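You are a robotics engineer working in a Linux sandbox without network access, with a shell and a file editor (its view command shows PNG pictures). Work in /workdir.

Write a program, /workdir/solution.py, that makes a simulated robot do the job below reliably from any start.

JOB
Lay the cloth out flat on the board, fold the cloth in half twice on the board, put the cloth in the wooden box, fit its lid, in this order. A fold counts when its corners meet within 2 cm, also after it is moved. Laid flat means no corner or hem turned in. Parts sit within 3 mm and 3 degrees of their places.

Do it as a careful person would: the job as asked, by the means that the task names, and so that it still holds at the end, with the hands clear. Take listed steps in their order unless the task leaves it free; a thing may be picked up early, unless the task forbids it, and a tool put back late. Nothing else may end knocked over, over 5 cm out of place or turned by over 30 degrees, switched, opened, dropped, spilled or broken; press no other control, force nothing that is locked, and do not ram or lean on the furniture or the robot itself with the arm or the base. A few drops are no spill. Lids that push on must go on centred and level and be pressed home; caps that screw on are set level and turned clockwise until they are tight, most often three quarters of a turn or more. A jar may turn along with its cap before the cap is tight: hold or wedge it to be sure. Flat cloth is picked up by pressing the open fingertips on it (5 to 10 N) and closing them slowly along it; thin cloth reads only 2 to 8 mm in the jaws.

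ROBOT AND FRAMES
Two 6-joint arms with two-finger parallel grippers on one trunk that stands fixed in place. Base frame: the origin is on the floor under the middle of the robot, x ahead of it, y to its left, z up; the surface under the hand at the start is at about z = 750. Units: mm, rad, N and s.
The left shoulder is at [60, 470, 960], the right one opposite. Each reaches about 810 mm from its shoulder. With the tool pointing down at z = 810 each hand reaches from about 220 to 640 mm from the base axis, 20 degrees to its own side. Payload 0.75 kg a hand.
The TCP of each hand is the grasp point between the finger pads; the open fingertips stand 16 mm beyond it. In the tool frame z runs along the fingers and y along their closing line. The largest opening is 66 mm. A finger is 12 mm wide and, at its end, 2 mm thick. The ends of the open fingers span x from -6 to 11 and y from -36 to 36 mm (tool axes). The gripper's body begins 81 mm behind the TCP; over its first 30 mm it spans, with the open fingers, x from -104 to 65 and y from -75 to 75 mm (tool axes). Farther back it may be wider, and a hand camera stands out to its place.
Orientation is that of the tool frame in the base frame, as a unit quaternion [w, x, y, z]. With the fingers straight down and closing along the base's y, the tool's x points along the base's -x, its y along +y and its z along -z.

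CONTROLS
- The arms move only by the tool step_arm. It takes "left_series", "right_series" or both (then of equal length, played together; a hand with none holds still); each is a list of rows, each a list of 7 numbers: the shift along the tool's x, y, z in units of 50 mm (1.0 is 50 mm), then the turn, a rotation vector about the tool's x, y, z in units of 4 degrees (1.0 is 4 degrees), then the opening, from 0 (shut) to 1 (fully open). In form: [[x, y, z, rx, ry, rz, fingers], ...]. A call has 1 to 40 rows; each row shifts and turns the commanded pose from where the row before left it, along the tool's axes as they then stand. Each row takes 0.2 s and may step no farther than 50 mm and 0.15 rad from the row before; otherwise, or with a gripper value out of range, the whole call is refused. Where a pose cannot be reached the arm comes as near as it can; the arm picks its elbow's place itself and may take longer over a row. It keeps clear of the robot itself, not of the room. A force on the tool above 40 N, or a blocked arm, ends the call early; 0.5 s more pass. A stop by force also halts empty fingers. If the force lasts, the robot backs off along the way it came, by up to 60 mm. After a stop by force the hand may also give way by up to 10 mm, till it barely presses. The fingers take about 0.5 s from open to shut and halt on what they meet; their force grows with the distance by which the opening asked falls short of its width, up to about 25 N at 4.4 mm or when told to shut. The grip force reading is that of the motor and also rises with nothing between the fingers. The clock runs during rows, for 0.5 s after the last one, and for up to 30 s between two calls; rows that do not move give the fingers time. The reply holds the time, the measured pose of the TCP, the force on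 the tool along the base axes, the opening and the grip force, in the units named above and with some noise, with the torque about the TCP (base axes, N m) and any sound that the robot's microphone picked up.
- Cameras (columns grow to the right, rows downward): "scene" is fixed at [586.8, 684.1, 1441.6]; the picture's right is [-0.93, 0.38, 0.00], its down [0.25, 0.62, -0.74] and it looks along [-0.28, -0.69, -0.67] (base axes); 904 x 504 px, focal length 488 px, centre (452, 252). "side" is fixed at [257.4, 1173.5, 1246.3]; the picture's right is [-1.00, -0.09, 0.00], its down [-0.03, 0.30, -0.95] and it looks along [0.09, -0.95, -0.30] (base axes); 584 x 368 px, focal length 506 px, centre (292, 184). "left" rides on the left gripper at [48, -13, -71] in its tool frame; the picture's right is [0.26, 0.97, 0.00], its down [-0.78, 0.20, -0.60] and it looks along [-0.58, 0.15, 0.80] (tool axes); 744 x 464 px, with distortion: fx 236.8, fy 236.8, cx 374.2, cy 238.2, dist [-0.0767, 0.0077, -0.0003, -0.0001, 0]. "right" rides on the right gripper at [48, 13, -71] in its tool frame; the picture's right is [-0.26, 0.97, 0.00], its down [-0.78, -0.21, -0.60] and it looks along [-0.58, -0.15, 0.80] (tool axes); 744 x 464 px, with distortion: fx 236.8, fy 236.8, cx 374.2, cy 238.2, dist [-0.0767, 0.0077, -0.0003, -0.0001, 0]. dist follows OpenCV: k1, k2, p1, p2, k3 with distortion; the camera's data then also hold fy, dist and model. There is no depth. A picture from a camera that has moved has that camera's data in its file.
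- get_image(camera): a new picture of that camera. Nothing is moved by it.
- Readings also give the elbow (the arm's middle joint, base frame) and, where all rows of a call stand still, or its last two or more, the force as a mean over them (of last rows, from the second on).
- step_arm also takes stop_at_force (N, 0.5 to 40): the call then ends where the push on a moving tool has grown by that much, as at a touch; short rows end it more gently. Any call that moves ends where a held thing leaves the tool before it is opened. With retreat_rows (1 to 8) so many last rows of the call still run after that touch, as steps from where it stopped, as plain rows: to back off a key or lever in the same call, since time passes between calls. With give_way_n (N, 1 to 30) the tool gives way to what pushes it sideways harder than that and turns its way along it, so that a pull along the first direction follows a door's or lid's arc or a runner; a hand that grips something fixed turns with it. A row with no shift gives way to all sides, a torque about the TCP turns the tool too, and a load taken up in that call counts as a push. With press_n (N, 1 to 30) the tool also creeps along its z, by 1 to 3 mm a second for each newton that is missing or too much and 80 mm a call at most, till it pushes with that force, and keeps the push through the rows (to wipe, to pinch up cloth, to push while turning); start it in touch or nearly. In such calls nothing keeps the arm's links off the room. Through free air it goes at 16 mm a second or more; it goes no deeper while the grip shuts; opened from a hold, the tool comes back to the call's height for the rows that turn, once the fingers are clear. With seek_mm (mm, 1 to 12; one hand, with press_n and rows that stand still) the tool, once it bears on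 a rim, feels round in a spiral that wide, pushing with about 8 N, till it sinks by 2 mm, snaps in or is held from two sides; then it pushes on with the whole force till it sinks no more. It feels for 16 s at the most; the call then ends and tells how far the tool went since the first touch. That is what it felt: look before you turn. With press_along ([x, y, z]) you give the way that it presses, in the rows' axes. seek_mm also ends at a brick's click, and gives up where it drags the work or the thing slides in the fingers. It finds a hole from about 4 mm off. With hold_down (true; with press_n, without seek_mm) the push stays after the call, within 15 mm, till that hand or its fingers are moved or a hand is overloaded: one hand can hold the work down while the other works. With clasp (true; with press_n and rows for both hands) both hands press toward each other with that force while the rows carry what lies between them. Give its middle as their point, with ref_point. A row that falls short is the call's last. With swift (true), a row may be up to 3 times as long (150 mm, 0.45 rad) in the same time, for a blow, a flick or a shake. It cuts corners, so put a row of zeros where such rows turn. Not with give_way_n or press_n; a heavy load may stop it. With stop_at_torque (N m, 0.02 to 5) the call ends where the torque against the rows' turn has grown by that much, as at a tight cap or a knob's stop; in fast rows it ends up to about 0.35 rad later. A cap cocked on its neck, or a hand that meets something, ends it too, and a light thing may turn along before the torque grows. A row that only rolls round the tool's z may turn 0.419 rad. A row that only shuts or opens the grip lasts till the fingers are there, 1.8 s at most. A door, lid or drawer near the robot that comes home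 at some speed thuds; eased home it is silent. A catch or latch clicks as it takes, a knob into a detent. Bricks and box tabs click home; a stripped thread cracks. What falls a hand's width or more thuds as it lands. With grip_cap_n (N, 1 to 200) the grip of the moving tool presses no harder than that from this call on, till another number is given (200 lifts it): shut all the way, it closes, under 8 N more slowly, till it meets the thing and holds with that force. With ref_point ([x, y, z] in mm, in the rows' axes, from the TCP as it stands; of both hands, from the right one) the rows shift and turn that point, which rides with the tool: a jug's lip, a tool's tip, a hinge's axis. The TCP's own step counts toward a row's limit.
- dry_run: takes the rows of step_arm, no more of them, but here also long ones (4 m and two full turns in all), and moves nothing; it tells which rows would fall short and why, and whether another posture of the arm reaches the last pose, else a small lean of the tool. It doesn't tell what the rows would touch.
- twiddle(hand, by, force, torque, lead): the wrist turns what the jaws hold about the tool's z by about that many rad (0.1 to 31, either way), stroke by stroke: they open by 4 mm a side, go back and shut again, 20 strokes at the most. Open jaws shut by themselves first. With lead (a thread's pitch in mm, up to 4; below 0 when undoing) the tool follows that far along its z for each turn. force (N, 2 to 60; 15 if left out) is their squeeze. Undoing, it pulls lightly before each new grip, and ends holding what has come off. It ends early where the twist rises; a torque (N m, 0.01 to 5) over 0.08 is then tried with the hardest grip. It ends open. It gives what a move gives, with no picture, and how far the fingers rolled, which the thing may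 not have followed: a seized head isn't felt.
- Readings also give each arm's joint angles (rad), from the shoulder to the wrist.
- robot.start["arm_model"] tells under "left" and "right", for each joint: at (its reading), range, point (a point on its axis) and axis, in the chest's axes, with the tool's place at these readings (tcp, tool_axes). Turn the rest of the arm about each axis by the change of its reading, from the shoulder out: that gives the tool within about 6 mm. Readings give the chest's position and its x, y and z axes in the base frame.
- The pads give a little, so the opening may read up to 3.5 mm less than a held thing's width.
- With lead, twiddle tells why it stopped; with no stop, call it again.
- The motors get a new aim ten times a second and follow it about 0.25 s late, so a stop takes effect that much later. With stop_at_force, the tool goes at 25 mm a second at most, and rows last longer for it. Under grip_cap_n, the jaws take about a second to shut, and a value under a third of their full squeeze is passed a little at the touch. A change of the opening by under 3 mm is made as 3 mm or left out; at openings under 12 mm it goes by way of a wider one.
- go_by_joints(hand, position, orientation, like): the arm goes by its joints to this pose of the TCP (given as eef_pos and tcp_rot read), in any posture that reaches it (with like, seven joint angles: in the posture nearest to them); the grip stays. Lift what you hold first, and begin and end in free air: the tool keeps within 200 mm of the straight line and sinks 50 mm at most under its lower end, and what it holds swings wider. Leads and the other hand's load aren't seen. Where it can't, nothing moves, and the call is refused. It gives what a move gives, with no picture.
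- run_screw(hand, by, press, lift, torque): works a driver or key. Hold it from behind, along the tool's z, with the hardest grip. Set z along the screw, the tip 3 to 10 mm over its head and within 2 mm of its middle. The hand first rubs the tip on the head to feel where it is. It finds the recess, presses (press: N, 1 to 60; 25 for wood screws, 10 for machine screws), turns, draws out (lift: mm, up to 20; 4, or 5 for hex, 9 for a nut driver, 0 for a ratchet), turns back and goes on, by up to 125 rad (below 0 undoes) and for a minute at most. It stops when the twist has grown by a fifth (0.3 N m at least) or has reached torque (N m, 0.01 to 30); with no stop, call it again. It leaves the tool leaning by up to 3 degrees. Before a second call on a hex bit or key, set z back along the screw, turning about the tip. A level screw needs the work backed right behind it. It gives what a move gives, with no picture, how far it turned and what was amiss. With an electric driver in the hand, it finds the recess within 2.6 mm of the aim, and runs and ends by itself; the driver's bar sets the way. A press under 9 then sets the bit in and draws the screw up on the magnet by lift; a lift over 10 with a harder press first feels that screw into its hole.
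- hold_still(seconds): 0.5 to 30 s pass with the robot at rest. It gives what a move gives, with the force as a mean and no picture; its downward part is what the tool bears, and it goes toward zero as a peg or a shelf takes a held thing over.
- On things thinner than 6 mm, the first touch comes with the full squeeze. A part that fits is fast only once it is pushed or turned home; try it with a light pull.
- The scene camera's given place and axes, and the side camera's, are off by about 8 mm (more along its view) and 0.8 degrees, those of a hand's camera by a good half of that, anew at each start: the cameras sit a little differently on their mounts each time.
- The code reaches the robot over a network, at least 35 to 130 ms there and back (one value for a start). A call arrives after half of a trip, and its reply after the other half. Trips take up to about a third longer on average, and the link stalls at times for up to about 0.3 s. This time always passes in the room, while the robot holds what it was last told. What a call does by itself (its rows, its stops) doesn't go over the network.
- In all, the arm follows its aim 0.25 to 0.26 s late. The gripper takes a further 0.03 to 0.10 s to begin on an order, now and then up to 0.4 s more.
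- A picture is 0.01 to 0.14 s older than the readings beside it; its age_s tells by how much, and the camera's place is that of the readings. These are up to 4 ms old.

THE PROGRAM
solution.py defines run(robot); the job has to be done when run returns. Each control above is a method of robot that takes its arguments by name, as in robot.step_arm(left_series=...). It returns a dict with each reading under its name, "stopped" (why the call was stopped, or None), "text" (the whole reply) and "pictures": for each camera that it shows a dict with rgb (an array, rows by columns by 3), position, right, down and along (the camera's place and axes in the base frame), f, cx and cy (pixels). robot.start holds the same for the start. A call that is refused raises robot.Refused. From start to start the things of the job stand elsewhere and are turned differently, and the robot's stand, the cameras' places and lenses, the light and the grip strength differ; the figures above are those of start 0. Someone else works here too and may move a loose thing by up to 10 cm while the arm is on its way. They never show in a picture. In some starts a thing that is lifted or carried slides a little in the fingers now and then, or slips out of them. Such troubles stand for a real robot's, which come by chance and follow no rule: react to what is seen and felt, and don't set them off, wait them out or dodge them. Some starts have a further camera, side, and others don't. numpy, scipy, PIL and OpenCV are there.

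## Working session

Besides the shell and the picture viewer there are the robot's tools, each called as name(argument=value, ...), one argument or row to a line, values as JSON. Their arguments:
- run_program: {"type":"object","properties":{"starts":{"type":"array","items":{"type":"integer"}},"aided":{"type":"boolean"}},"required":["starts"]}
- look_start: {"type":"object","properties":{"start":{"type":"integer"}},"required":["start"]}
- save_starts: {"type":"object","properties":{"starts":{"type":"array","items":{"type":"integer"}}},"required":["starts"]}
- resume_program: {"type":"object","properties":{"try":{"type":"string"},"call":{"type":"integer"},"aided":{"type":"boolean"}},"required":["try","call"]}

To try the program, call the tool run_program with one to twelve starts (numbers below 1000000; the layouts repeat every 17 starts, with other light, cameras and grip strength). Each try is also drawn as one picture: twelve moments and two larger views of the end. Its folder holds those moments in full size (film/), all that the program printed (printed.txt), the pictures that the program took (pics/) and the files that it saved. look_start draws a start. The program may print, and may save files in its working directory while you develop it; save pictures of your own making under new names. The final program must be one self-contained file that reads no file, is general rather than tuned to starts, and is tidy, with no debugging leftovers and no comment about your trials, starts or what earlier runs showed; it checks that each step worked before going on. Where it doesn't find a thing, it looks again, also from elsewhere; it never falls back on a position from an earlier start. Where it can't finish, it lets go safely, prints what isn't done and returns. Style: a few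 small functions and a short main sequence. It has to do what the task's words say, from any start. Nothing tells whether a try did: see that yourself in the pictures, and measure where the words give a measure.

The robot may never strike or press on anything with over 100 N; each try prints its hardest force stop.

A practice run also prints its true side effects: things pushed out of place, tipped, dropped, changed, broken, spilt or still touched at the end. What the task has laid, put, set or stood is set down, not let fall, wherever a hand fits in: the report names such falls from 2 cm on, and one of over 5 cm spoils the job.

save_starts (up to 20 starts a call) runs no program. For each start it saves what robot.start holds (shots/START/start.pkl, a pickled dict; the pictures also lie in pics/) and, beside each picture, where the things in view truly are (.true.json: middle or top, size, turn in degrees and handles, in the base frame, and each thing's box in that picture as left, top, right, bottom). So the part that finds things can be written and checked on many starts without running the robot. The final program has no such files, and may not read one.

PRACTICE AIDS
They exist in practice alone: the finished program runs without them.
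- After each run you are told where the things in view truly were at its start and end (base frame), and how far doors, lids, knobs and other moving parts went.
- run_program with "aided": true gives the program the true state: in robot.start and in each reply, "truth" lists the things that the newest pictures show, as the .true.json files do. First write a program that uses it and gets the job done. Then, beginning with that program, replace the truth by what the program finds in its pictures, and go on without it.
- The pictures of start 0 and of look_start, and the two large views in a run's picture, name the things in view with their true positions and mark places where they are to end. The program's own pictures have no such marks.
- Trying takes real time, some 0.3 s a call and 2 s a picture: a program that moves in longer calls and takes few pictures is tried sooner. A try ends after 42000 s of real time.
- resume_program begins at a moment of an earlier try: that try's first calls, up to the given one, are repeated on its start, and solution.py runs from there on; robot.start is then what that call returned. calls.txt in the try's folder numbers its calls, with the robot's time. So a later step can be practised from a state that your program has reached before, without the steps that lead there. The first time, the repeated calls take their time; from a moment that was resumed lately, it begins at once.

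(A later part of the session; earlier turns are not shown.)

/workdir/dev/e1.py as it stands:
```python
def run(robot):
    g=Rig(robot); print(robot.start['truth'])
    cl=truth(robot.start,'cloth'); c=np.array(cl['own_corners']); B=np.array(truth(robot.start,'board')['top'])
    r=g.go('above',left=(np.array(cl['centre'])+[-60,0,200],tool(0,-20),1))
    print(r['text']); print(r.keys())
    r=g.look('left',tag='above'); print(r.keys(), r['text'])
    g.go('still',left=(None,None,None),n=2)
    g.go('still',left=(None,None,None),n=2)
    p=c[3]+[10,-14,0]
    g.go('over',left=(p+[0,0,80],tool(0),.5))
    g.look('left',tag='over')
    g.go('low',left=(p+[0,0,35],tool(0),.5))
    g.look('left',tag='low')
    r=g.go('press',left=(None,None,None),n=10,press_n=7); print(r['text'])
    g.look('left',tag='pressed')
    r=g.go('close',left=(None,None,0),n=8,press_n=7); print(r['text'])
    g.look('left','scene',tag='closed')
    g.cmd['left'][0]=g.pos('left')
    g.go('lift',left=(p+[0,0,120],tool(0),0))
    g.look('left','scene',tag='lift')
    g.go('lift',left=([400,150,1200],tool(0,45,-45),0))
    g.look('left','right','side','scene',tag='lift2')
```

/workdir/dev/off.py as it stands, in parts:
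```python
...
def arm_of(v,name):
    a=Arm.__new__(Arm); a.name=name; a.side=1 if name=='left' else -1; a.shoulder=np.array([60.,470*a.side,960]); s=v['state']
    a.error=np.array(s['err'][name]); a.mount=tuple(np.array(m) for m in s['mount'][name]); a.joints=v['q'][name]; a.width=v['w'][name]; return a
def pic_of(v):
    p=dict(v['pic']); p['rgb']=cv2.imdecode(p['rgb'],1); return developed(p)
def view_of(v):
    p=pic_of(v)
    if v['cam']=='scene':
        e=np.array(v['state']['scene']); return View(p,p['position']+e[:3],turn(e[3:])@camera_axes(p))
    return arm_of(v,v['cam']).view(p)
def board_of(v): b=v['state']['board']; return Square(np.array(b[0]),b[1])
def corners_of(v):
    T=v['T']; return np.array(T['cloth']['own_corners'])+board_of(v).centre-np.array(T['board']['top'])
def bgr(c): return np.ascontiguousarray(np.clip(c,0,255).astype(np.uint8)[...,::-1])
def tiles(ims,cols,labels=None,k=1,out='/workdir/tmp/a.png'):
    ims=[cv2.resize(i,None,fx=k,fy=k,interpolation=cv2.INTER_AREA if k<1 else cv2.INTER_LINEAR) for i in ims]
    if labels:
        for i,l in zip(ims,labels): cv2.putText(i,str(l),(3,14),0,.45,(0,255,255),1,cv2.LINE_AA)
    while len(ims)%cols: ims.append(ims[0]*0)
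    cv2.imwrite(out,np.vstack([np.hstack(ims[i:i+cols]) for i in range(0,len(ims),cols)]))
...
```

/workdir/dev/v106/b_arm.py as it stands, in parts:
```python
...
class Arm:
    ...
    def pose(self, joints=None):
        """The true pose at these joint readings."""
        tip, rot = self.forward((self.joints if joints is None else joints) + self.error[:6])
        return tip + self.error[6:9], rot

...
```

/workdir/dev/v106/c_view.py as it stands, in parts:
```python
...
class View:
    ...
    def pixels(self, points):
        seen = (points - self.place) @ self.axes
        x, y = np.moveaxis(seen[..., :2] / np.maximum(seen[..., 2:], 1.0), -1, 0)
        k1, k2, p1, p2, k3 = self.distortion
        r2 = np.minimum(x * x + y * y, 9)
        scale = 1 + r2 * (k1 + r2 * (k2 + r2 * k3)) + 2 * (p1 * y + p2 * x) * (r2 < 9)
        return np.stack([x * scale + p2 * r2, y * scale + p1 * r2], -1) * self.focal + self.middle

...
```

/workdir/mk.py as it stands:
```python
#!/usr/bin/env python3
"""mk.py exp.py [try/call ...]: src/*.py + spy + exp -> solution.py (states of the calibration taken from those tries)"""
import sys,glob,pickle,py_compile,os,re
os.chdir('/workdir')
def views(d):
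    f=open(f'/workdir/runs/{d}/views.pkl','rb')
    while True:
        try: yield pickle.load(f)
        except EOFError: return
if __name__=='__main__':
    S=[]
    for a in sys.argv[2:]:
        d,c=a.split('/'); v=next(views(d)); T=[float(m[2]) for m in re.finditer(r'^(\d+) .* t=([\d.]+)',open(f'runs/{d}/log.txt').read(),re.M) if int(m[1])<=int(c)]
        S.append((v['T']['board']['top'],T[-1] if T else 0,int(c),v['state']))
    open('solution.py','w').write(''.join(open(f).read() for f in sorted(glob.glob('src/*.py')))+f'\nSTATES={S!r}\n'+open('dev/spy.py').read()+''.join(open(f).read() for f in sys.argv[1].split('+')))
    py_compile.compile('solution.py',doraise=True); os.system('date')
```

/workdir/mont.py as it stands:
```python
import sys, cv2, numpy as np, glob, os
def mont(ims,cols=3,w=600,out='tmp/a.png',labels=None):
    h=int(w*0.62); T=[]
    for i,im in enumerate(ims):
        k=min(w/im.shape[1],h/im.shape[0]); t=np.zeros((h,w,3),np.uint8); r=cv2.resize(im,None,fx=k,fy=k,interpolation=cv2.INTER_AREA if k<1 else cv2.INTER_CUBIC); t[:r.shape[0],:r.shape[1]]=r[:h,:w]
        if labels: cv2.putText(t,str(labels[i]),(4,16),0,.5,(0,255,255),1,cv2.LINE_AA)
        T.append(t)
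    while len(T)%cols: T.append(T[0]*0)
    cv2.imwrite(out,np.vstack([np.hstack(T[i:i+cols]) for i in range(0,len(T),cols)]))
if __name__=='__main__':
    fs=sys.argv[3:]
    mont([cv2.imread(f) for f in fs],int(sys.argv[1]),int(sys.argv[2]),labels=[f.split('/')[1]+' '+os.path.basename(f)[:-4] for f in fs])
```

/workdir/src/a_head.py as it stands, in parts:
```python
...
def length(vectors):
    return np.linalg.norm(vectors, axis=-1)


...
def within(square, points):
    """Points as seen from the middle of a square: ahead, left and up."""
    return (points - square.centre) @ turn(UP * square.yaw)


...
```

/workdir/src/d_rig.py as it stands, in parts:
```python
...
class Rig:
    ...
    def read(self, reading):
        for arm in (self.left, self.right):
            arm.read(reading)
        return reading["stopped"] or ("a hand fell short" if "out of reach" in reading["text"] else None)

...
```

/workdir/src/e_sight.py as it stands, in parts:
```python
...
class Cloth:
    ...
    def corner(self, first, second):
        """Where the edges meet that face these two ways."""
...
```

```bash
cd /workdir && cat src/e_sight.py && cat dev/spy.py && ./py 110
```

```text
# ---------------------------------------------------------------- seeing the cloth

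def largest_part(mask):
    parts = ndimage.label(mask)[0]
    return parts == np.bincount(parts.ravel(), minlength=2)[1:].argmax() + 1


class Cloth:
    """The cloth as seen from above: a level grid with its footprint."""

    PITCH = 2.0

    def __init__(self, views, around, board, half=300):
        self.points = ground(np.r_[around[:2], board.centre[2] + 2], 0, half, self.PITCH)
        shown = np.array([view.shows(self.points) for view in views])
        colours = np.array([view.colours(view.pixels(self.points)) for view in views])
        pale = np.array([self.pale(view, seen, board) for view, seen in zip(views, colours)])
        allowed = (self.points[..., 0] > 150) | (abs(self.points[..., 1]) > 680)
        allowed &= (abs((self.points - board.centre) @ turn(UP * board.yaw)) < (280, 590, 9)).all(-1)
        largest = largest_part(ndimage.binary_opening((pale | ~shown).all(0) & pale.any(0) & allowed, np.ones((3, 3))))
        self.mask = ndimage.binary_fill_holes(ndimage.binary_closing(largest, np.ones((3, 3))))
        self.whole = ndimage.binary_erosion(shown.any(0), iterations=3)[self.mask].all()
        self.cells = self.points[self.mask]
        self.share = len(self.cells) * (self.PITCH / CLOTH) ** 2
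        self.roomy = (self.points - board.centre) @ heading(board.yaw + QUARTER) > 10 - BOARD / 2
        self.raised = pale.any(0) & ~pale.all(0) & shown.all(0)

    @staticmethod
    def pale(view, colours, board):
        """Which colours are neither blue like the table nor as dark or as yellow as the board."""
        brown = view.colours(view.pixels(ground(*board, BOARD / 2 - 6, 6)))
        brown = brown[(warmth(brown) > .33) & (brown[..., 0] > np.maximum(1.17 * brown[..., 1], 70))]
        _, board_green, board_blue = np.median(brown, 0) if len(brown) > 200 else (130, 100, 75)
        green, blue = colours[..., 1], colours[..., 2]
        warm = warmth(colours) > -.12
        bright = blue > np.maximum(1.25 * board_blue, .58 * ndimage.maximum_filter(blue * warm, 7))
        return ndimage.binary_closing(warm & bright & (green / blue < .96 * board_green / board_blue))

    def at(self, layer, points):
        cells = (np.asarray(points) - self.points[0, 0])[..., :2] / self.PITCH
        return ndimage.map_coordinates(layer.astype(float), np.moveaxis(cells, -1, 0), order=1)

    def corner(self, first, second):
        """Where the edges meet that face these two ways."""
        if self.share < .01:
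            raise Trouble("the cloth is not where it was")
        inner = self.cells[(self.cells @ (first + second)).argmax()] - 32 * (first + second)
        steps, band = np.arange(.5, 60)[:, None, None], np.arange(-20, 21, 4)[:, None]
        return inner + sum(way * np.median(self.at(self.mask, inner + steps * way + band * other).sum(0))
                           for way, other in permutations((first, second)))

    def frame(self):
        """The rectangle around the cloth: its middle, its yaw, and its depth and width."""
        middle, sizes, angle = cv2.minAreaRect(self.cells[:, :2].astype(np.float32))
        quarters = -round(angle / 90)
        return np.r_[middle, self.cells[0, 2]], angle * DEG + quarters * QUARTER, np.roll(sizes, quarters)

    def axes(self):
        """The ways ahead and to the left along the sides of the cloth."""
        return turn(UP * self.frame()[1]).T[:2]

    def outer_corners(self):
        """The corners of the cloth as a rectangle: far left, near left, near right and far right."""
        way, across = self.axes()
        return np.array([self.corner(way * out, across * side) for out, side in ((1, 1), (-1, 1), (-1, -1), (1, -1))])

    def sides(self):
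        """The lengths of its far, left, near and right sides."""
        corners = self.outer_corners()
        return length(corners - np.roll(corners, 1, 0))

    def bluntness(self):
        """How far the cloth stays back from each of its outer corners."""
        return length(self.cells - self.outer_corners()[:, None]).min(1)

    def tips(self):
        """The tips of the outline, likeliest first. The cloth's own corners are sharp, low and far out."""
        def around(layer, radius):
            disc = length(ground(np.zeros(3), 0, radius, self.PITCH)) < radius
            return cv2.filter2D(layer.astype(float), -1, disc / disc.sum())

        blunt = np.where(self.mask, around(self.mask, 30), 1)
        odds = 6.7 - 26 * blunt - 6 * around(self.raised, 36) + length(self.points - self.cells.mean(0)) / 65
        peaks = (odds == ndimage.maximum_filter(odds, 25)) & (blunt < .45) & self.roomy
        tips = [Corner(place, bearing(self.cells[length(self.cells - place) < 45].mean(0) - place), chance, broad)
                for place, chance, broad in zip(self.points[peaks], expit(odds[peaks]), blunt[peaks] > P['broad'])]
        return sorted(tips, key=lambda tip: -tip.merit)

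    def square_corners(self):
        """The places where the outline is most like a right angle, the best first."""
        line = np.arange(-21, 70, self.PITCH)
        wedge, found = np.float32(np.minimum.outer(line, line) > 0), []
        for yaw in np.arange(0, 360, 4) * DEG:
            points = ground(self.cells.mean(0), yaw, 300, self.PITCH)
            misfit = cv2.matchTemplate(np.float32(self.at(self.mask, points)), wedge, cv2.TM_SQDIFF) / wedge.size
            found += [Corner(points[i + 10:i + 12, j + 10:j + 12].mean((0, 1)), yaw + QUARTER / 2, 1 - misfit[i, j])
                      for i, j in np.argwhere((misfit == ndimage.minimum_filter(misfit, 31)) & (misfit < .07))]
        found.sort(key=lambda corner: -corner.merit)
        return [corner for k, corner in enumerate(found)
                if all(length(corner.place - better.place) > 50 for better in found[:k])]


def lookout(arm, centre, scale=1.0):
    """A pose from which this hand's camera sees the surroundings of centre, clear of the fingers."""
    for back, off in product(range(190, 600, 50), (90, 75, 60, 45)):
        yaw, lean = -arm.side * off * DEG, np.arctan2(back + 160, 440) - 22 * DEG
        tip = centre + (UP * 370 - heading(yaw) * back) * scale
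        rot = pointing(yaw, lean) @ turn(UP * arm.side * 10 * DEG)
        if arm.reaches(tip, rot):
            return Step(tip, rot, 1.0)
    raise Trouble(f"the {arm.name} hand cannot look at {np.round(centre)}")


def survey(rig, centre):
    """Lift the hands and take a picture of centre with each of them."""
    if any(arm.holding for arm in rig.arms):
        let_go(rig)
    rig.move({arm: [rig.rise(arm), lookout(arm, centre), Step()] for arm in rig.arms})
    return [rig.look(arm) for arm in rig.arms]


def find_cloth(rig, expected):
    """Look for the cloth where it is expected, then all along the table."""
    for centre in (expected, *(place_on(rig.board, 0, left) for left in (0, 360, -250))):
        for _ in range(2):
            cloth = Cloth(survey(rig, centre), centre, rig.board)
            if cloth.share < .07:
                break
            if cloth.whole:
                return cloth
            centre = cloth.cells.mean(0)
        else:
            return cloth
    raise Trouble("the cloth is not in view")


import pickle, time, sys
np.set_printoptions(precision=1, suppress=True, linewidth=220)
class Spy:
    """dev wrapper: logs each call"""
    def __init__(s,robot):
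        s.r=robot; s.Refused=robot.Refused; s.start=dict(robot.start); s.T={}; s.n=0; s.t0=time.time(); s.rig=None; s.log=open('log.txt','w'); s.pk=open('views.pkl','wb'); s.t=0; s.marks={}
        s.start['pictures']=dict(s.start.get('pictures',{})); s.note(s.start); s.st=None
        if STATES and s.start['time_s']>0: _,_,s.n,s.st=min(STATES,key=lambda x:abs(x[1]-s.start['time_s'])+('board' in s.T and 9*length(np.subtract(x[0],s.T['board']['top']))))
        for h in ('left','right'):
            if h not in s.start['pictures']: s.start['pictures'][h]=s.get_image(camera=h)['pictures'][h]
    def note(s,r):
        for t in r.get('truth',[]): s.T[t['name']]=t
    def where(s):
        f=sys._getframe(2); o=[]
        while f and f.f_code.co_name!='run':
            if f.f_code.co_name not in('move','picture','<listcomp>','<dictcomp>','call','main','pack_cloth','fold_twice','close_box'): o.append(f.f_code.co_name)
            f=f.f_back
        return '/'.join(o[::-1])
    def cloth(s):
        t=s.T.get('cloth'); return f"{np.array(t['own_corners']).astype(int).tolist()} open={t['lies_open']} top={t['top_z']}" if t else ''
    def corners(s): return np.array(s.T['cloth']['own_corners'])
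    def state(s):
        g=s.rig; return dict(err={a.name:a.error.tolist() for a in (g.left,g.right)},mount={a.name:[m.tolist() for m in a.mount] for a in (g.left,g.right)},scene=g.scene_error.tolist(),board=g.board and [g.board.centre.tolist(),float(g.board.yaw)],arms=[a.name for a in g.arms])
    def get_image(s,camera):
        r=s.r.get_image(camera=camera); s.n+=1; s.note(r); w=s.where(); print(s.n,'pic',camera,w,file=s.log,flush=True)
        if s.rig and s.rig.board:
            p=dict(r['pictures'][camera]); p['rgb']=cv2.imencode('.jpg',p['rgb'],[1,97,cv2.IMWRITE_JPEG_SAMPLING_FACTOR,cv2.IMWRITE_JPEG_SAMPLING_FACTOR_444])[1]
            pickle.dump(dict(n=s.n,cam=camera,where=w,pic=p,q={a.name:a.joints for a in (s.rig.left,s.rig.right)},w={a.name:a.width for a in (s.rig.left,s.rig.right)},T=dict(s.T),state=s.state()),s.pk); s.pk.flush()
        return r
    def __getattr__(s,name):
        def call(**k):
            r=getattr(s.r,name)(**k); s.n+=1; s.note(r); s.t=r.get('time_s',s.t); o=f"{s.n} {name if name!='step_arm' else ''} {s.where()} t={s.t} {r.get('stopped') or ''}"
            for a in (s.rig.left,s.rig.right):
                if (a.name+'_series' in k or k.get('hand')==a.name) and name!='dry_run':
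                    a.read(r); o+=f"\n     {a.name[0]} {a.pose()[0]} e={a.pose()[0]-a.goal.tip} F={r[a.name+'_force']} w={a.width} g={a.squeeze} lean={np.arcsin(-a.pose()[1][2,0])/DEG:.0f} tilt={np.arcsin(a.pose()[1][2,1])/DEG:.1f} face={wrap(bearing(a.pose()[1][:,1])-QUARTER)/DEG:.0f}"
            x=[l for l in r.get('text','').split('\n') if l.strip() and not l.startswith(('left_','right_','time_s','chest','truth','stopped','left joints','right joints','stops so'))]
            if x: o+='\n     TEXT '+' | '.join(x)[:300]
            d=s.gap()
            if d<45: o+=f'\n     NEAR {d:.0f}'
            c=s.cloth()
            if c!=s.marks.get('c'): o+='\n     cloth '+c; s.marks['c']=c
            for x in r:
                if 'sound' in x or 'heard' in x: o+=f'\n     {x} {r[x]}'
            print(o,file=s.log,flush=True); return r
        return call
    def gap(s):
        P=[]
        for a in (s.rig.left,s.rig.right):
            t,R=a.pose(); w=t-R[:,2]*HAND; e=a.shoulder+turn(UP*a.joints[0])@turn(Y*a.joints[1])@UPPER_ARM
            P.append(np.vstack([t+Arm.BODY@R.T,np.linspace(t,w,6),np.linspace(w,e,8)]))
        return length(P[0][:,None]-P[1]).min()
    def nearest(s,p):
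        c=s.corners()+s.rig.board.centre-s.T['board']['top']; return (p-c[length(c-p).argmin()]).round()
    def in_hand(s,a):
        c=s.corners()+s.rig.board.centre-s.T['board']['top']; t,R=a.pose(); return ((c[length(c-t)<120]-t)@R).astype(int).tolist()
    def offsets(s):
        c=s.corners(); return 'OFF '+str(sorted(int(length(a-b)) for a,b in combinations(c,2) if length(a-b)<150))
    def both(s,tag,only=None):
        A=only or [a for a in s.rig.arms if a.pose()[0][1]<500]
        for a in A: s.rig.look(a)
        if only: return s.say(*tag)
        s.rig.scene(); s.say(tag,[(a.width,a.pose()[0].round()) for a in A])
    def inspect(s,cloth):
        rig=s.rig; mid,yaw,size=cloth.frame(rig.board.yaw); C=cloth.outer_corners(rig.board.yaw)
        def over(arm,p,face,H=230):
            rot=pointing(face,-4*DEG); return arm.step_to(p+UP*H-rot@arm.mount[0],rot,1.0)
        def shots(P):
            rig.park([a for a in rig.arms if a not in P]); rig.move({a:[p,Step()] for a,p in P.items()}); [rig.look(a) for a in P]
        with suppress(Trouble):
            if size.min()>250:
                for l,r in ((0,3),(1,2)): shots({rig.left:over(rig.left,C[l],yaw-QUARTER),rig.right:over(rig.right,C[r],yaw+QUARTER)})
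            elif size[1]>250: shots({rig.left:over(rig.left,C[1],yaw-QUARTER),rig.right:over(rig.right,C[2],yaw+QUARTER)})
            elif size[0]>250:
                for k in (2,3): shots({rig.right:over(rig.right,C[k],yaw+QUARTER)})
            else:
                shots({rig.right:rig.right.step_to(C[3]-heading(yaw+1.3)*25+UP*35,pointing(yaw+1.3,40*DEG),1.0)})
    def say(s,*a):
        print(f'#{s.n} t={s.t} real={time.time()-s.t0:.0f}',*a,s.cloth(),flush=True); print('##',*a,file=s.log,flush=True)
def attach(spy,rig):
    spy.rig=rig; globals()["SAY"]=spy.say
    STATE=spy.st
    if STATE:
        for a in (rig.left,rig.right):
            a.error=np.array(STATE['err'][a.name]); a.mount=tuple(np.array(m) for m in STATE['mount'][a.name]); a.goal=Step(*a.pose()); a.opening=0.0 if a.squeeze>2 else min(1.,a.width/66)
        rig.scene_error=np.array(STATE['scene']); rig.board=Square(np.array(STATE['board'][0]),STATE['board'][1]); rig.arms=[a for a in rig.arms if a.name in STATE['arms']]
    return rig
0: 21 SH 19 SH 28 HE 35 HE 38 ST 32 ST 35 SH 41 ST 43 ST 38 ST 33 ST 44 SH 37 ST 67 ST !SystemError t=650
2: 18 SH 29 ST 52 HE 90 TU 91 SL 94 cl 81 PU 96 SL 97 PU 97 SL 97 G1.5 L11 L5 L3 L3 L3 G1.9 held 24 -5 [[20 0 -6 held 36 -63 [[53 -12 -42 lo [-11 8] lo [5 17] 
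   #245 chk [3 2 2 -17] 0.48 OFF [22 31] TU 48 
   #267 chk [-17 4 15 -9] 0.49 OFF [31 36] L-4 G1.9 L-28 L1 G2.3 held 31 1 [[29 -1 0] [11 -2 -28 lo [5 4] 
   #347 chk [-4 -3 0 -8] 0.24 OFF [20 25 25 30 42 48] L14 L-2 G2.7 L-29 L6 G0 L-27 L24 L-7 L-3 G4.9 !the_left_hand_missed_its_corner  t=762
3: 20 SH 41 ST 56 HE 92 SL 93 cr 79 PU 93 PU 95 PU 98 SL 100 SL 98 SL 98 G2.7 G1.7 L-34 L-16 L-13 L-7 L3 G1.9 held 25 -7 [[25 -1 -7 held 46 -4 [[37 -6 -4 lo [-1 6] lo [-4 -1] 
   #262 chk [2 -0 0 -6] 0.5 OFF [3 7] TU 48 
   #285 chk [-6 3 0 -1] 0.5 OFF [3 7] L-4 G2.7 held 20 -9 [[9 0 -29] [10 -3 -29 lo [7 -2] 
   #347 chk [5 3 3 3] 0.26 OFF [2 6 11 13 13 16] L11 G4.9 L-35 L7 G8.9 L-27 L6 G8.4 !the_left_hand_missed_its_corner  t=739
5: 22 SH 55 HE 70 HE 75 HE 92 TU 97 PU 98 SL 100 SL 98 G0 G1.8 L6 L3 L2 G1.9 held 26 -5 [[26 -2 -5 held 42 -23 [[36 -18 -39 lo [1 5] lo [-4 1] 
   #197 chk [5 0 -1 -3] 0.49 OFF [4 7] TU 48 
   #219 chk [2 -1 -1 -1] 0.49 OFF [3 5] L-7 L-5 G2.6 held 4 -27 [[5 -1 -30] [4 -3 -30 lo [-1 -0] 
   #285 chk [3 -1 -4 -1] 0.25 OFF [5 8 8 8 9 12] L-11 L-2 G4.5 G3.8 G3.4 G3.4 !the_right_hand_missed_the_corners  t=655
6: 20 SH 20 SH 24 SH 36 ST 78 SL 87 cr 84 PU 92 PU 95 SL 98 TU 96 PU 97 SL 94 G2 L-19 L-13 L-6 G2 held 23 -8 [[19 -7 -9 held 21 -13 [[22 -20 1 lo [-3 5] lo [0 6] 
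   #251 chk [12 2 4 -8] 0.49 OFF [10 25] TU 50 
   #273 chk [7 6 2 -4] 0.5 OFF [11 34] L0 G1.6 L-29 L2 G2.7 held 19 -9 [[12 -5 -21] [1 -4 -17 lo [17 14] 
   #355 chk [19 0 9 -10] 0.26 OFF [14 15 15 36 48 52] L-8 L-2 G3.4 L-24 L0 G3.1 L-20 L-1 G3.2 !the_left_hand_missed_its_corner  t=780
7: 13 SH 27 ST 62 ST 86 SL 93 cr 82 PU 97 SL 98 SL 95 G1.8 L14 L2 G1.8 held 29 0 [[22 0 -3 held 43 -44 [[40 -19 -32 lo [-9 9] lo [4 5] 
   #201 chk [1 -3 -4 -0] 0.5 OFF [12 18] TU 49 
   #223 chk [-3 7 -3 -3] 0.49 OFF [11 20] L0 G2.8 held 19 -13 [[11 0 -27] [12 -4 -15 lo [2 2] 
   #284 chk [5 5 3 4] 0.26 OFF [4 6 8 9 12 17] L7 G4.5 G4.2 | in box 0.23 106 [151 157 154 156] OFF [8 11 13 21 23 32] | lid at [-0.4 1 1] 37.3 | lid at [0.2 1.2 1.3] 37.6 t=693
9: 27 SH 34 HE 37 ST 45 HE 90 SL 95 cr 81 PU 95 PU 96 SL 97 SL 95 G1.9 L18 L2 G1.9 held 28 0 [[24 0 -4 held 30 -28 [[34 -25 -38 lo [-6 5] lo [7 4] 
   #224 chk [3 1 -3 4] 0.5 OFF [5 24] TU 49 
   #246 chk [0 3 1 -5] 0.49 OFF [6 26] L1 G2.7 held 18 -10 [[7 -1 -25] [11 -4 -23 lo [7 -4] 
   #308 chk [8 1 1 -1] 0.25 OFF [6 6 9 24 30 31] L4 G3.6 L-29 L1 G3.6 L-21 L2 G3.6 !the_left_hand_missed_its_corner  t=708
11: 22 SH 44 HE 76 HE 77 HE 78 SL 84 cr 80 PU 88 PU 89 PU 88 TU 76 SL 80 SL 80 cr 80 PU 88 cl 81 PU 91 PU 96 SL 98 PU 99 SL 97 PU 98 PU 99 G1.6 L16 L6 L2 G1.9 held 24 -5 [[19 -3 -3 held 27 -82 [[43 -2 -45 lo [-10 8] lo [0 43] 
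   #397 chk [2 15 2 -18] 0.52 OFF [33 55] TU 50 
   #419 chk [-16 -1 15 -5] 0.52 OFF [39 52] L0 G1.9 L-27 L2 G1.9 L-23 L4 G1.9 !the_left_hand_missed_its_corner  t=921
13: 22 SH 23 SH 37 ST 46 ST 56 ST 89 SL 91 cr 87 PU 95 cr 86 PU 97 SL 98 TU 96 SL 96 cr 89 PU 97 PU 99 TU 95 SL 98 cl 90 PU 96 PU 98 TU 95 SL 95 cl 86 PU 97 PU 99 !one_corner_stays_a_little_blunt !SystemError t=708
14: 24 SH 35 ST 56 HE 93 TU 97 SL 97 cr 86 PU 100 SL 100 SL 100 G1.8 L4 L0 G1.8 held 26 -3 [[22 -1 -7 held 32 -12 [[39 -23 -10 lo [-8 8] lo [9 -4] 
   #197 chk [8 2 5 -3] 0.49 OFF [9 23] TU 50 
   #220 chk [1 9 2 -1] 0.51 OFF [6 24] L9 L1 G2.7 held 18 -6 [[10 -2 -20] [5 -1 -17 lo [12 1] 
   #284 chk [6 5 6 2] 0.26 OFF [9 17 18 24 39 41] L-2 G3.3 L-26 L0 G3.3 L-19 L-1 G3.3 !the_left_hand_missed_its_corner  t=616
15: 23 SH 18 SH 29 ST 39 !the_way_is_out_of_the_right_hand's_reach 38 ST 56 ST 76 HE 92 TU 92 TU 82 SL 83 SL 87 cr 78 PU 93 PU 96 PU 95 SL 96 TU 93 PU 97 SL 95 SL 95 G0 G0.9 G1 !the_right_hand_missed_its_corner  t=603
16: 24 SH 43 ST 44 ST 60 HE 88 SL 91 cr 80 PU 92 SL 93 cl 82 PU 98 SL 99 SL 98 G2.7 G2.4 G1.1 !the_right_hand_missed_its_corner  t=476
```

```bash
cd /workdir && d=$(ls -d runs/107_* | head -1); sed -n '/^class Hem/,/^def sideways/p;/^def take_from_hem/,/^def held_corner/p;/^def feel_board/,/^$/p' $d/solution.py; ./py 107 | grep -oE '^[0-9]+:|G[0-9.]+ |held [^l]*lo \[[^]]*\] lo \[[^]]*\]|OFF \[[0-9]+ [0-9]+\]' | tr '\n' ' ' | sed -E 's/ ([0-9]+:)/\n\1/g'; cat tmp/e1.py; cat tmp/v9.py; cat dev/off.py
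```

```text
class Hem:
    """A side hem, pinched up by the other hand so that the hand on its side can get it between its fingers."""

    def __init__(self, rig, cloth, arm, middle, inset):
        self.rig, self.arm, self.holder, self.inset = rig, arm, rig.arms[arm is rig.left], inset
        self.way, self.out = cloth.axes() * [[1], [arm.side]]
        self.place = middle + self.out * cloth.at(cloth.mask, middle + np.arange(220)[:, None] * self.out).sum()
        self.hold = self.holder.level_step(self.place - self.out * inset, bearing(self.out), .66, 10, 6)
        pinch(rig, {self.holder: self.hold})

    def held(self, along, up):
        return self.holder.step_to(self.place - self.out * (self.inset + 3) + self.way * along + UP * up,
                                   pointing(bearing(self.out), 40 * DEG))

    def jaws(self, along, inside, up, roll, opening, slant=0):
        """The pose with the lower fingertip there. The hand is rolled and slanted ahead by so many degrees."""
        rot = sideways(self.arm, bearing(self.way) + slant * DEG * self.arm.side, 54, roll)
        lower = self.place - self.out * inside + self.way * along + UP * up
        return self.arm.step_to(*over_finger(lower, rot, opening))

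    def enter(self, end, inside, slant):
        """Lift the hem, reach under it and gather its far (end 1) or near (end -1) part between the fingers."""
        rig, arm, holder, jaws = self.rig, self.arm, self.holder, self.jaws
        rig.move({holder: [self.held(0, 58)]})
        rig.move({arm: [jaws(10 * end, -40, up, 40 * end, .8) for up in (100, 25)]})
        rig.move({arm: [jaws(10 * end, -25, 9, 40 * end, .8), Step(), jaws(10 * end, inside - 10, 7, 40 * end, .8)]}, 80)
        rig.move({holder: [self.held(0, 46), self.held(0, 34)],
                  arm: [jaws(30 * end, inside - 4, 12, 25 * end, .55, slant * end / 2),
                        jaws(50 * end, inside, 16, 10 * end, .2, slant * end)]}, 60)

    def withdraw(self):
        clear = self.arm.step_to(self.arm.goal.tip + self.out * 86 + UP * 70, self.arm.goal.rot)
        self.rig.move({self.arm: [Step(opening=.5), Step(), clear]}, grip_cap_n=200)


def sideways(arm, yaw, lean, roll=0):
def take_from_hem(rig, cloth):
    """Take the near right corner by its faces with the right hand, while the left one holds its hem up."""
    (left, right), (way, across) = rig.arms, cloth.axes()
    hem = Hem(rig, cloth, right, cloth.outer_corners()[2] + way * P['d'] + across * 60, 32)
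    hem.place += way * 25
    for inside in (P['inside'], 42, 26):
        hem.enter(-1, inside, 0)
        if shut_on_cloth(rig, right, 1):
            break
        hem.withdraw()
    else:
        raise Trouble("the right hand missed its corner")
    rig.move({left: [Step(hem.hold.tip + UP * 10 - way * 10, hem.hold.rot)],
              right: [hem.jaws(-85, inside, 14, 0, 0.0)]}, 80)
    unpinch(rig, {left: hem.hold})
    rig.move({left: [rig.rise(left)], right: [hem.jaws(-105, inside + 15, 14, 0, 0.0)]})


def held_corner(rig, arm, view):
0:
1: G1.8  G1.8  held 32 -17 [[26 -5 -23 lo [-3 7] lo [-4 -0] OFF [7 7] OFF [6 8] G1.8  G3  G2.6  G2.7  G2.6  G2.6 
2:
3: G1.9  G0 
5: G13.4  G1.8  G1.9  held 29 -38 [[18 -1 -44 lo [0 9] lo [-9 -6] OFF [1 4] OFF [2 3] G1.8  G0  G1.8  G2.7  G2.6  G2.7  G4  G4.5 
7: G1.8  G1.8  held 32 -14 [[26 1 -16 lo [-12 9] lo [-5 -2] OFF [7 9] OFF [5 10] G0  G0  G1.8  G0 
8: G1.9  G1.9  held 30 -35 [[21 2 -41 lo [-1 -2] lo [-11 -5] OFF [4 10] OFF [3 11] G2.6  G2.4  G1.9  G3.1  G2.6 
10: G1.8  G1.6  held 32 -34 [[26 7 -36 lo [-3 3] lo [-5 -5] OFF [4 9] OFF [5 6] G2.3  G2.2  G1.9  G2.4  G2.9 
11:
12: G1.9  G1.9  held 32 -7 [[28 -6 -12 lo [-0 10] lo [-5 -4] OFF [5 21] OFF [3 22] G2.8  G0  G4.3  G4.7 
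14: G0  G0  G0 
15: G1.9  G1.9  held 26 -19 [[21 -10 -20 lo [4 0] lo [-7 2] OFF [4 8] OFF [4 9] G1.5  G2.4  G2  G1.7  G4.2  G3.7  G3.7  G3.7  """e1.py RUN starts where [max] : Edge pictures (last overhang look, at edge, gripped) per attempt"""
exec(open('/workdir/dev/off.py').read())
ims=[];L=[]
for s in sys.argv[2].split(','):
    V=[v for v in mk.views(f'{sys.argv[1]}_start{s}') if sys.argv[3] in v['where'] and 'take/' in v['where']]; k=0
    for i,v in enumerate(V):
        if 'both' in v['where'] and k<int(sys.argv[4]):
            k+=1
            for u in V[i-1:i+2]:
                im=bgr(pic_of(u)['rgb'][40:340,230:560]); im=np.ascontiguousarray(np.rot90(im,1 if 'pick' in sys.argv[3] else -1)); ims.append(im); L.append(f"{s} #{u['n']} {u['w']['left']}")
            B=board_of(v); c=within(B,corners_of(v))-[0,210,0]; t=within(B,arm_of(v,'left').pose()[0])-[0,210,0]; c2=within(B,corners_of(V[i+1]))-[0,210,0]; m=length(c-t)<90; o=np.argsort(c[m][:,2])
            print(s,v['n'],V[i+1]['w']['left'],(c[m]-t*X)[o].round().astype(int).tolist(),'->',(c2[m]-t*X)[o].round().astype(int).tolist())
tiles(ims,6,L,.72)
"""v9.py dir:n,dir:n.. x0 y0 x1 y1 k cols"""
exec(open('/workdir/dev/off.py').read())
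x0,y0,x1,y1=map(int,sys.argv[2:6]); ims=[];L=[]
for it in sys.argv[1].split(','):
    if ':' in it: d,it=it.split(':'); V={v['n']:v for v in mk.views(d)}
    v=V[int(it)]; ims.append(bgr(pic_of(v)['rgb'][y0:y1,x0:x1])); L.append(f"{d[9:]} {v['cam'][0]}{it}")
tiles(ims,int(sys.argv[7]),L,float(sys.argv[6]))
"""offline helpers: load src + rebuild views"""
import sys,glob,pickle; sys.path.insert(0,'/workdir')
import mk
from mont import mont
exec(''.join(open(f).read() for f in sorted(glob.glob('/workdir/src/*.py'))))
np.set_printoptions(precision=1,suppress=True,linewidth=200)
def arm_of(v,name):
    a=Arm.__new__(Arm); a.name=name; a.side=1 if name=='left' else -1; a.shoulder=np.array([60.,470*a.side,960]); s=v['state']
    a.error=np.array(s['err'][name]); a.mount=tuple(np.array(m) for m in s['mount'][name]); a.joints=v['q'][name]; a.width=v['w'][name]; return a
def pic_of(v):
    p=dict(v['pic']); p['rgb']=cv2.imdecode(p['rgb'],1); return developed(p)
def view_of(v):
    p=pic_of(v)
    if v['cam']=='scene':
        e=np.array(v['state']['scene']); return View(p,p['position']+e[:3],turn(e[3:])@camera_axes(p))
    return arm_of(v,v['cam']).view(p)
def board_of(v): b=v['state']['board']; return Square(np.array(b[0]),b[1])
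def corners_of(v):
    T=v['T']; return np.array(T['cloth']['own_corners'])+board_of(v).centre-np.array(T['board']['top'])
def bgr(c): return np.ascontiguousarray(np.clip(c,0,255).astype(np.uint8)[...,::-1])
def tiles(ims,cols,labels=None,k=1,out='/workdir/tmp/a.png'):
    ims=[cv2.resize(i,None,fx=k,fy=k,interpolation=cv2.INTER_AREA if k<1 else cv2.INTER_LINEAR) for i in ims]
    if labels:
        for i,l in zip(ims,labels): cv2.putText(i,str(l),(3,14),0,.45,(0,255,255),1,cv2.LINE_AA)
    while len(ims)%cols: ims.append(ims[0]*0)
    cv2.imwrite(out,np.vstack([np.hstack(ims[i:i+cols]) for i in range(0,len(ims),cols)]))
def top(v,half=190,pitch=.8,cen=None,mark=True):
    V=view_of(v); c=corners_of(v); B=board_of(v)
    if cen is None: cen=np.array(v['T']['cloth']['centre'])+B.centre-v['T']['board']['top']; cen[2]=B.centre[2]+2
    im=bgr(V.colours(V.pixels(ground(cen,0,half,pitch))))
    for i,p in enumerate(c):
        q=((p-cen)[:2]+half)/pitch
        if mark: cv2.circle(im,(int(q[1]),int(q[0])),2,(255,0,0),-1); cv2.putText(im,str(i),(int(q[1])+3,int(q[0])-3),0,.4,(0,200,0),1)
    return im
def show(C,v,half=220,p=1.2):
    B=board_of(v); cen=C.cells.mean(0); im=top(v,half,p,cen); f=lambda x:tuple(int(k) for k in (((x-cen)[:2]+half)/p)[::-1])
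    for x in C.points[C.mask&~ndimage.binary_erosion(C.mask)]: cv2.circle(im,f(x),0,(0,255,0),-1)
    for c in C.tips()[:7]: cv2.line(im,f(c.place),f(c.place+heading(c.inward)*25),(0,0,255),1); cv2.putText(im,f'{c.chance:.2f}'[1:],f(c.place+heading(c.inward)*25),0,.45,(0,0,0),2)
    return im
def surveys(d):
    V=[v for v in mk.views(d) if v['where'].endswith('survey/look')]
    return list(zip(V[0::2],V[1::2]))
def cloth_of(P): return Cloth([view_of(v) for v in P],np.array(P[0]['T']['cloth']['centre']),board_of(P[0]))
```

```bash
cd /workdir && cat > tmp/e2.py <<'E'
"""e2.py RUN starts : tent + gripped pictures of the right corner"""
exec(open('/workdir/dev/off.py').read())
ims=[];L=[]
for s in sys.argv[2].split(','):
    V=[v for v in mk.views(f'{sys.argv[1]}_start{s}') if 'take_from_hem' in v['where']]
    for v in V[:int(sys.argv[3])]:
        ims.append(np.ascontiguousarray(np.rot90(bgr(pic_of(v)['rgb'][20:400,150:590]),int(sys.argv[4]) if len(sys.argv)>4 else 1))); L.append(f"{s} #{v['n']} {v['w']['right']}")
        B=board_of(v); c=corners_of(v); l=arm_of(v,'left').pose()[0]; r,R=arm_of(v,'right').pose(); k=length(c-r).argmin()
        print(s,v['n'],v['w'],'corner-holder',(within(B,c[k])-within(B,l)*(X+Y)).round(),'holder z',(l-B.centre)[2].round(),'right',(within(B,r)-within(B,l)*(X+Y)).round())
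tiles(ims,6,L,.66)
E
python tmp/e2.py 110 2,3,5,6,7,9,11,14,15 2
```

```text
2 169 {'left': 2.3, 'right': 53.6} corner-holder [-55. -60.   6.] holder z 63.0 right [-12. -64.  46.]
2 173 {'left': 2.3, 'right': 1.5} corner-holder [-60. -52.  15.] holder z 38.0 right [-26.   4.  25.]
3 185 {'left': 2.7, 'right': 54.0} corner-holder [-30. -37.   1.] holder z 69.0 right [-15. -63.  44.]
3 189 {'left': 2.5, 'right': 2.7} corner-holder [-68. -23.  15.] holder z 40.0 right [-33.  -0.  23.]
5 130 {'left': 2.2, 'right': 54.1} corner-holder [-56. -52.  33.] holder z 63.0 right [-10. -65.  43.]
5 134 {'left': 2.2, 'right': 0.0} corner-holder [-49. -25.  49.] holder z 38.0 right [-25.   2.  25.]
6 196 {'left': 2.2, 'right': 54.0} corner-holder [-22. -39.   1.] holder z 64.0 right [-15. -66.  42.]
6 200 {'left': 2.2, 'right': 2.0} corner-holder [-30. -31.   5.] holder z 40.0 right [-27.   2.  25.]
7 153 {'left': 2.1, 'right': 52.5} corner-holder [-31. -54.  -0.] holder z 60.0 right [-11. -62.  43.]
7 157 {'left': 2.1, 'right': 1.8} corner-holder [-42. -44.  15.] holder z 39.0 right [-26.   2.  26.]
9 175 {'left': 2.0, 'right': 53.7} corner-holder [-33. -56.  16.] holder z 63.0 right [-10. -65.  45.]
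9 179 {'left': 2.0, 'right': 1.9} corner-holder [-53. -49.  21.] holder z 39.0 right [-25.   1.  26.]
11 339 {'left': 2.7, 'right': 53.2} corner-holder [-10. -40.   1.] holder z 61.0 right [-13. -66.  46.]
11 343 {'left': 3.0, 'right': 1.6} corner-holder [-58. -52.  29.] holder z 38.0 right [-28.   0.  24.]
14 147 {'left': 2.1, 'right': 54.0} corner-holder [-26. -43.  -0.] holder z 61.0 right [-16. -65.  42.]
14 151 {'left': 2.1, 'right': 1.8} corner-holder [-44. -31.  18.] holder z 39.0 right [-26.   1.  24.]
15 285 {'left': 2.2, 'right': 54.1} corner-holder [-14. -23.   1.] holder z 67.0 right [-11. -64.  44.]
15 289 {'left': 2.2, 'right': 0.0} corner-holder [-26. -33.   1.] holder z 44.0 right [-30.   3.  26.]
```

View /workdir/tmp/a.png

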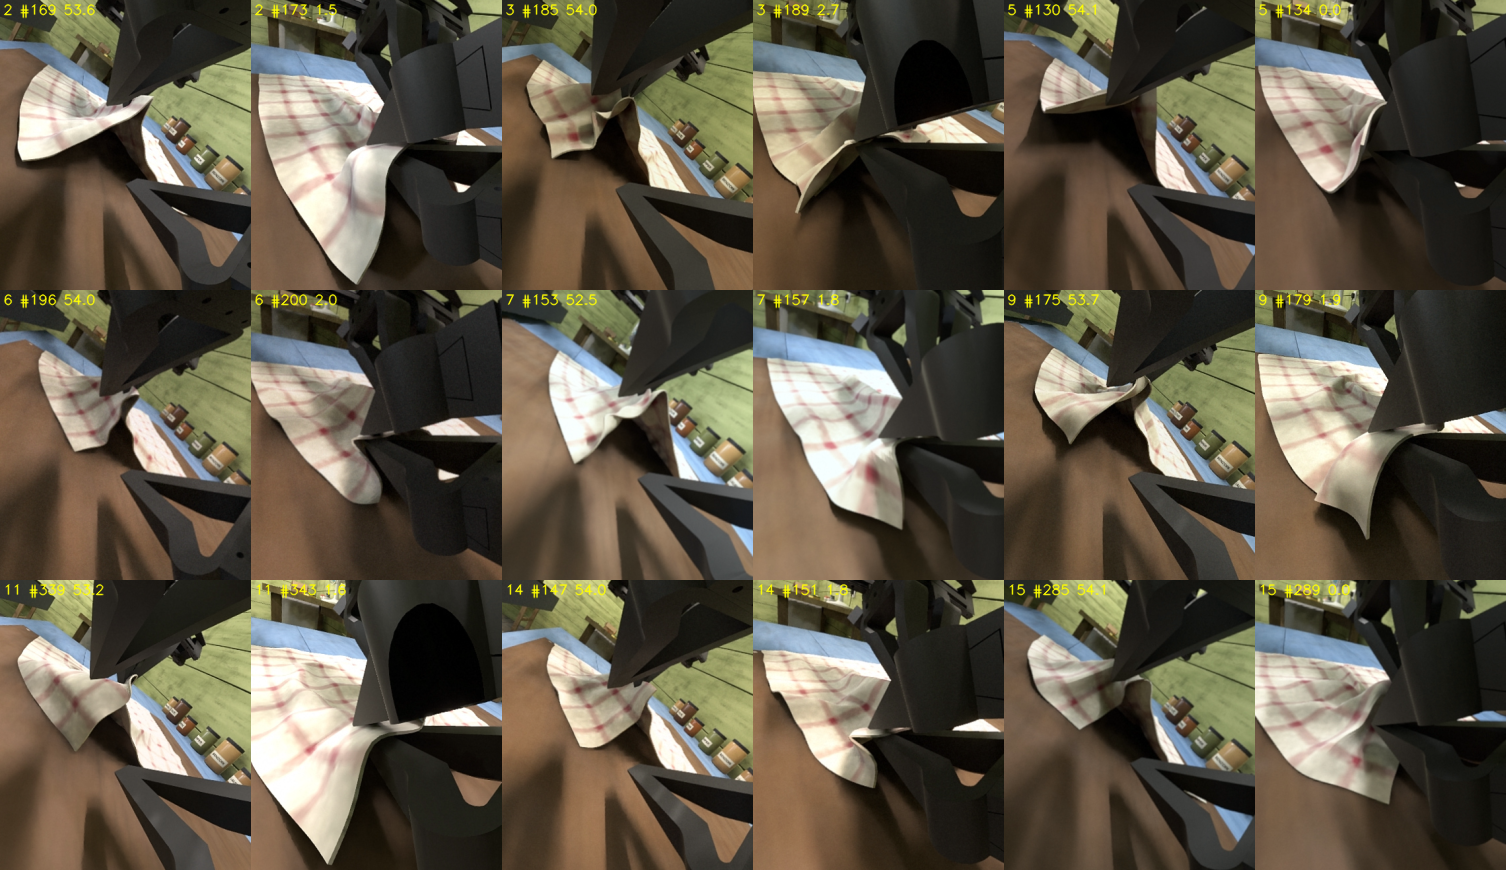

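```bash
cd /workdir && cat > tmp/e3.py <<'E'
exec(open('/workdir/dev/off.py').read())
ims=[];L=[]
for s in '2,3,6,7,9,11,13,14,15,16'.split(','):
    V=[v for v in mk.views(f'110_start{s}') if 'comb_hem' in v['where'] and v['cam']=='right']
    for v in V[:2]:
        ims.append(np.ascontiguousarray(np.rot90(bgr(pic_of(v)['rgb'][20:400,150:590]),0))); L.append(f"{s} #{v['n']} {v['w']['left']}")
tiles(ims,6,L,.55)
E
python tmp/e3.py; grep -h ' bit ' runs/110_*/printed.txt | awk '{printf "%s/%s ",$5,$6}'
```

```text
3.2/0.2 2.2/1.0 2.4/0.2 3.0/0.3 2.4/0.8 2.7/0.0 2.6/0.0 3.3/0.2 4.0/0.0 3.6/0.1 2.3/0.1 3.0/0.1 3.6/0.4 3.2/0.2 2.3/0.3 2.2/0.2 3.2/0.0 3.0/0.0 2.7/0.5 3.4/0.0 2.3/0.8 2.5/0.4 2.3/0.0 2.1/0.3 2.4/0.7 3.4/0.1 2.6/0.1 
```

View /workdir/tmp/a.png

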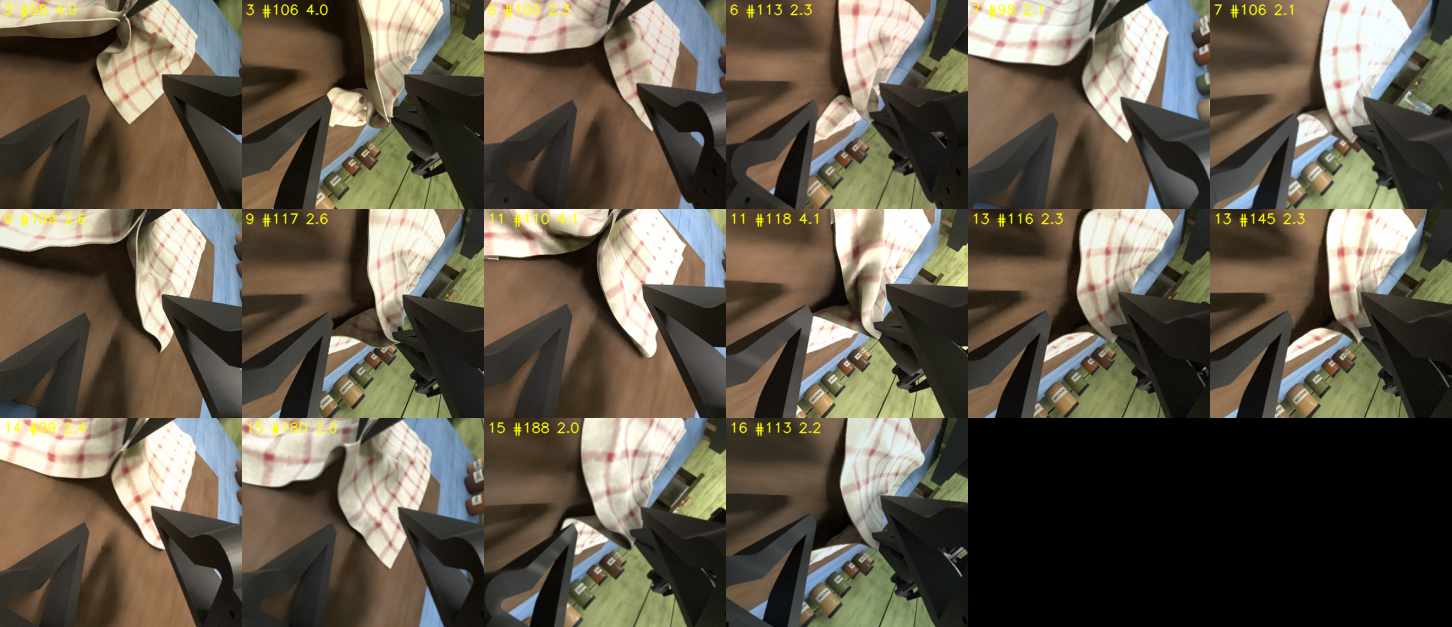

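```bash
cd /workdir
cat > tmp/e4.py <<'E'
"""e4.py RUN starts fold cams: held + carry pictures"""
exec(open('/workdir/dev/off.py').read())
ims=[];L=[]
for s in sys.argv[2].split(','):
  for cam in sys.argv[4].split(','):
    V=[v for v in mk.views(f'{sys.argv[1]}_start{s}') if sys.argv[3] in v['where'] and v['cam']==cam and ('carry_over' in v['where'] or 'let_slip' in v['where']) and 'lower' not in v['where']]
    for v in V:
        im=bgr(pic_of(v)['rgb']); W=view_of(v)
        for p in W.pixels(corners_of(v)): cv2.circle(im,tuple(int(k) for k in np.clip(np.nan_to_num(p),-99,999)),3,(255,0,0),-1)
        ims.append(im); L.append(f"{s} {cam} #{v['n']}")
tiles(ims,3,L,.6)
E
python tmp/e4.py 110 3,7 first_fold left,right
```

```text
(no output)
```

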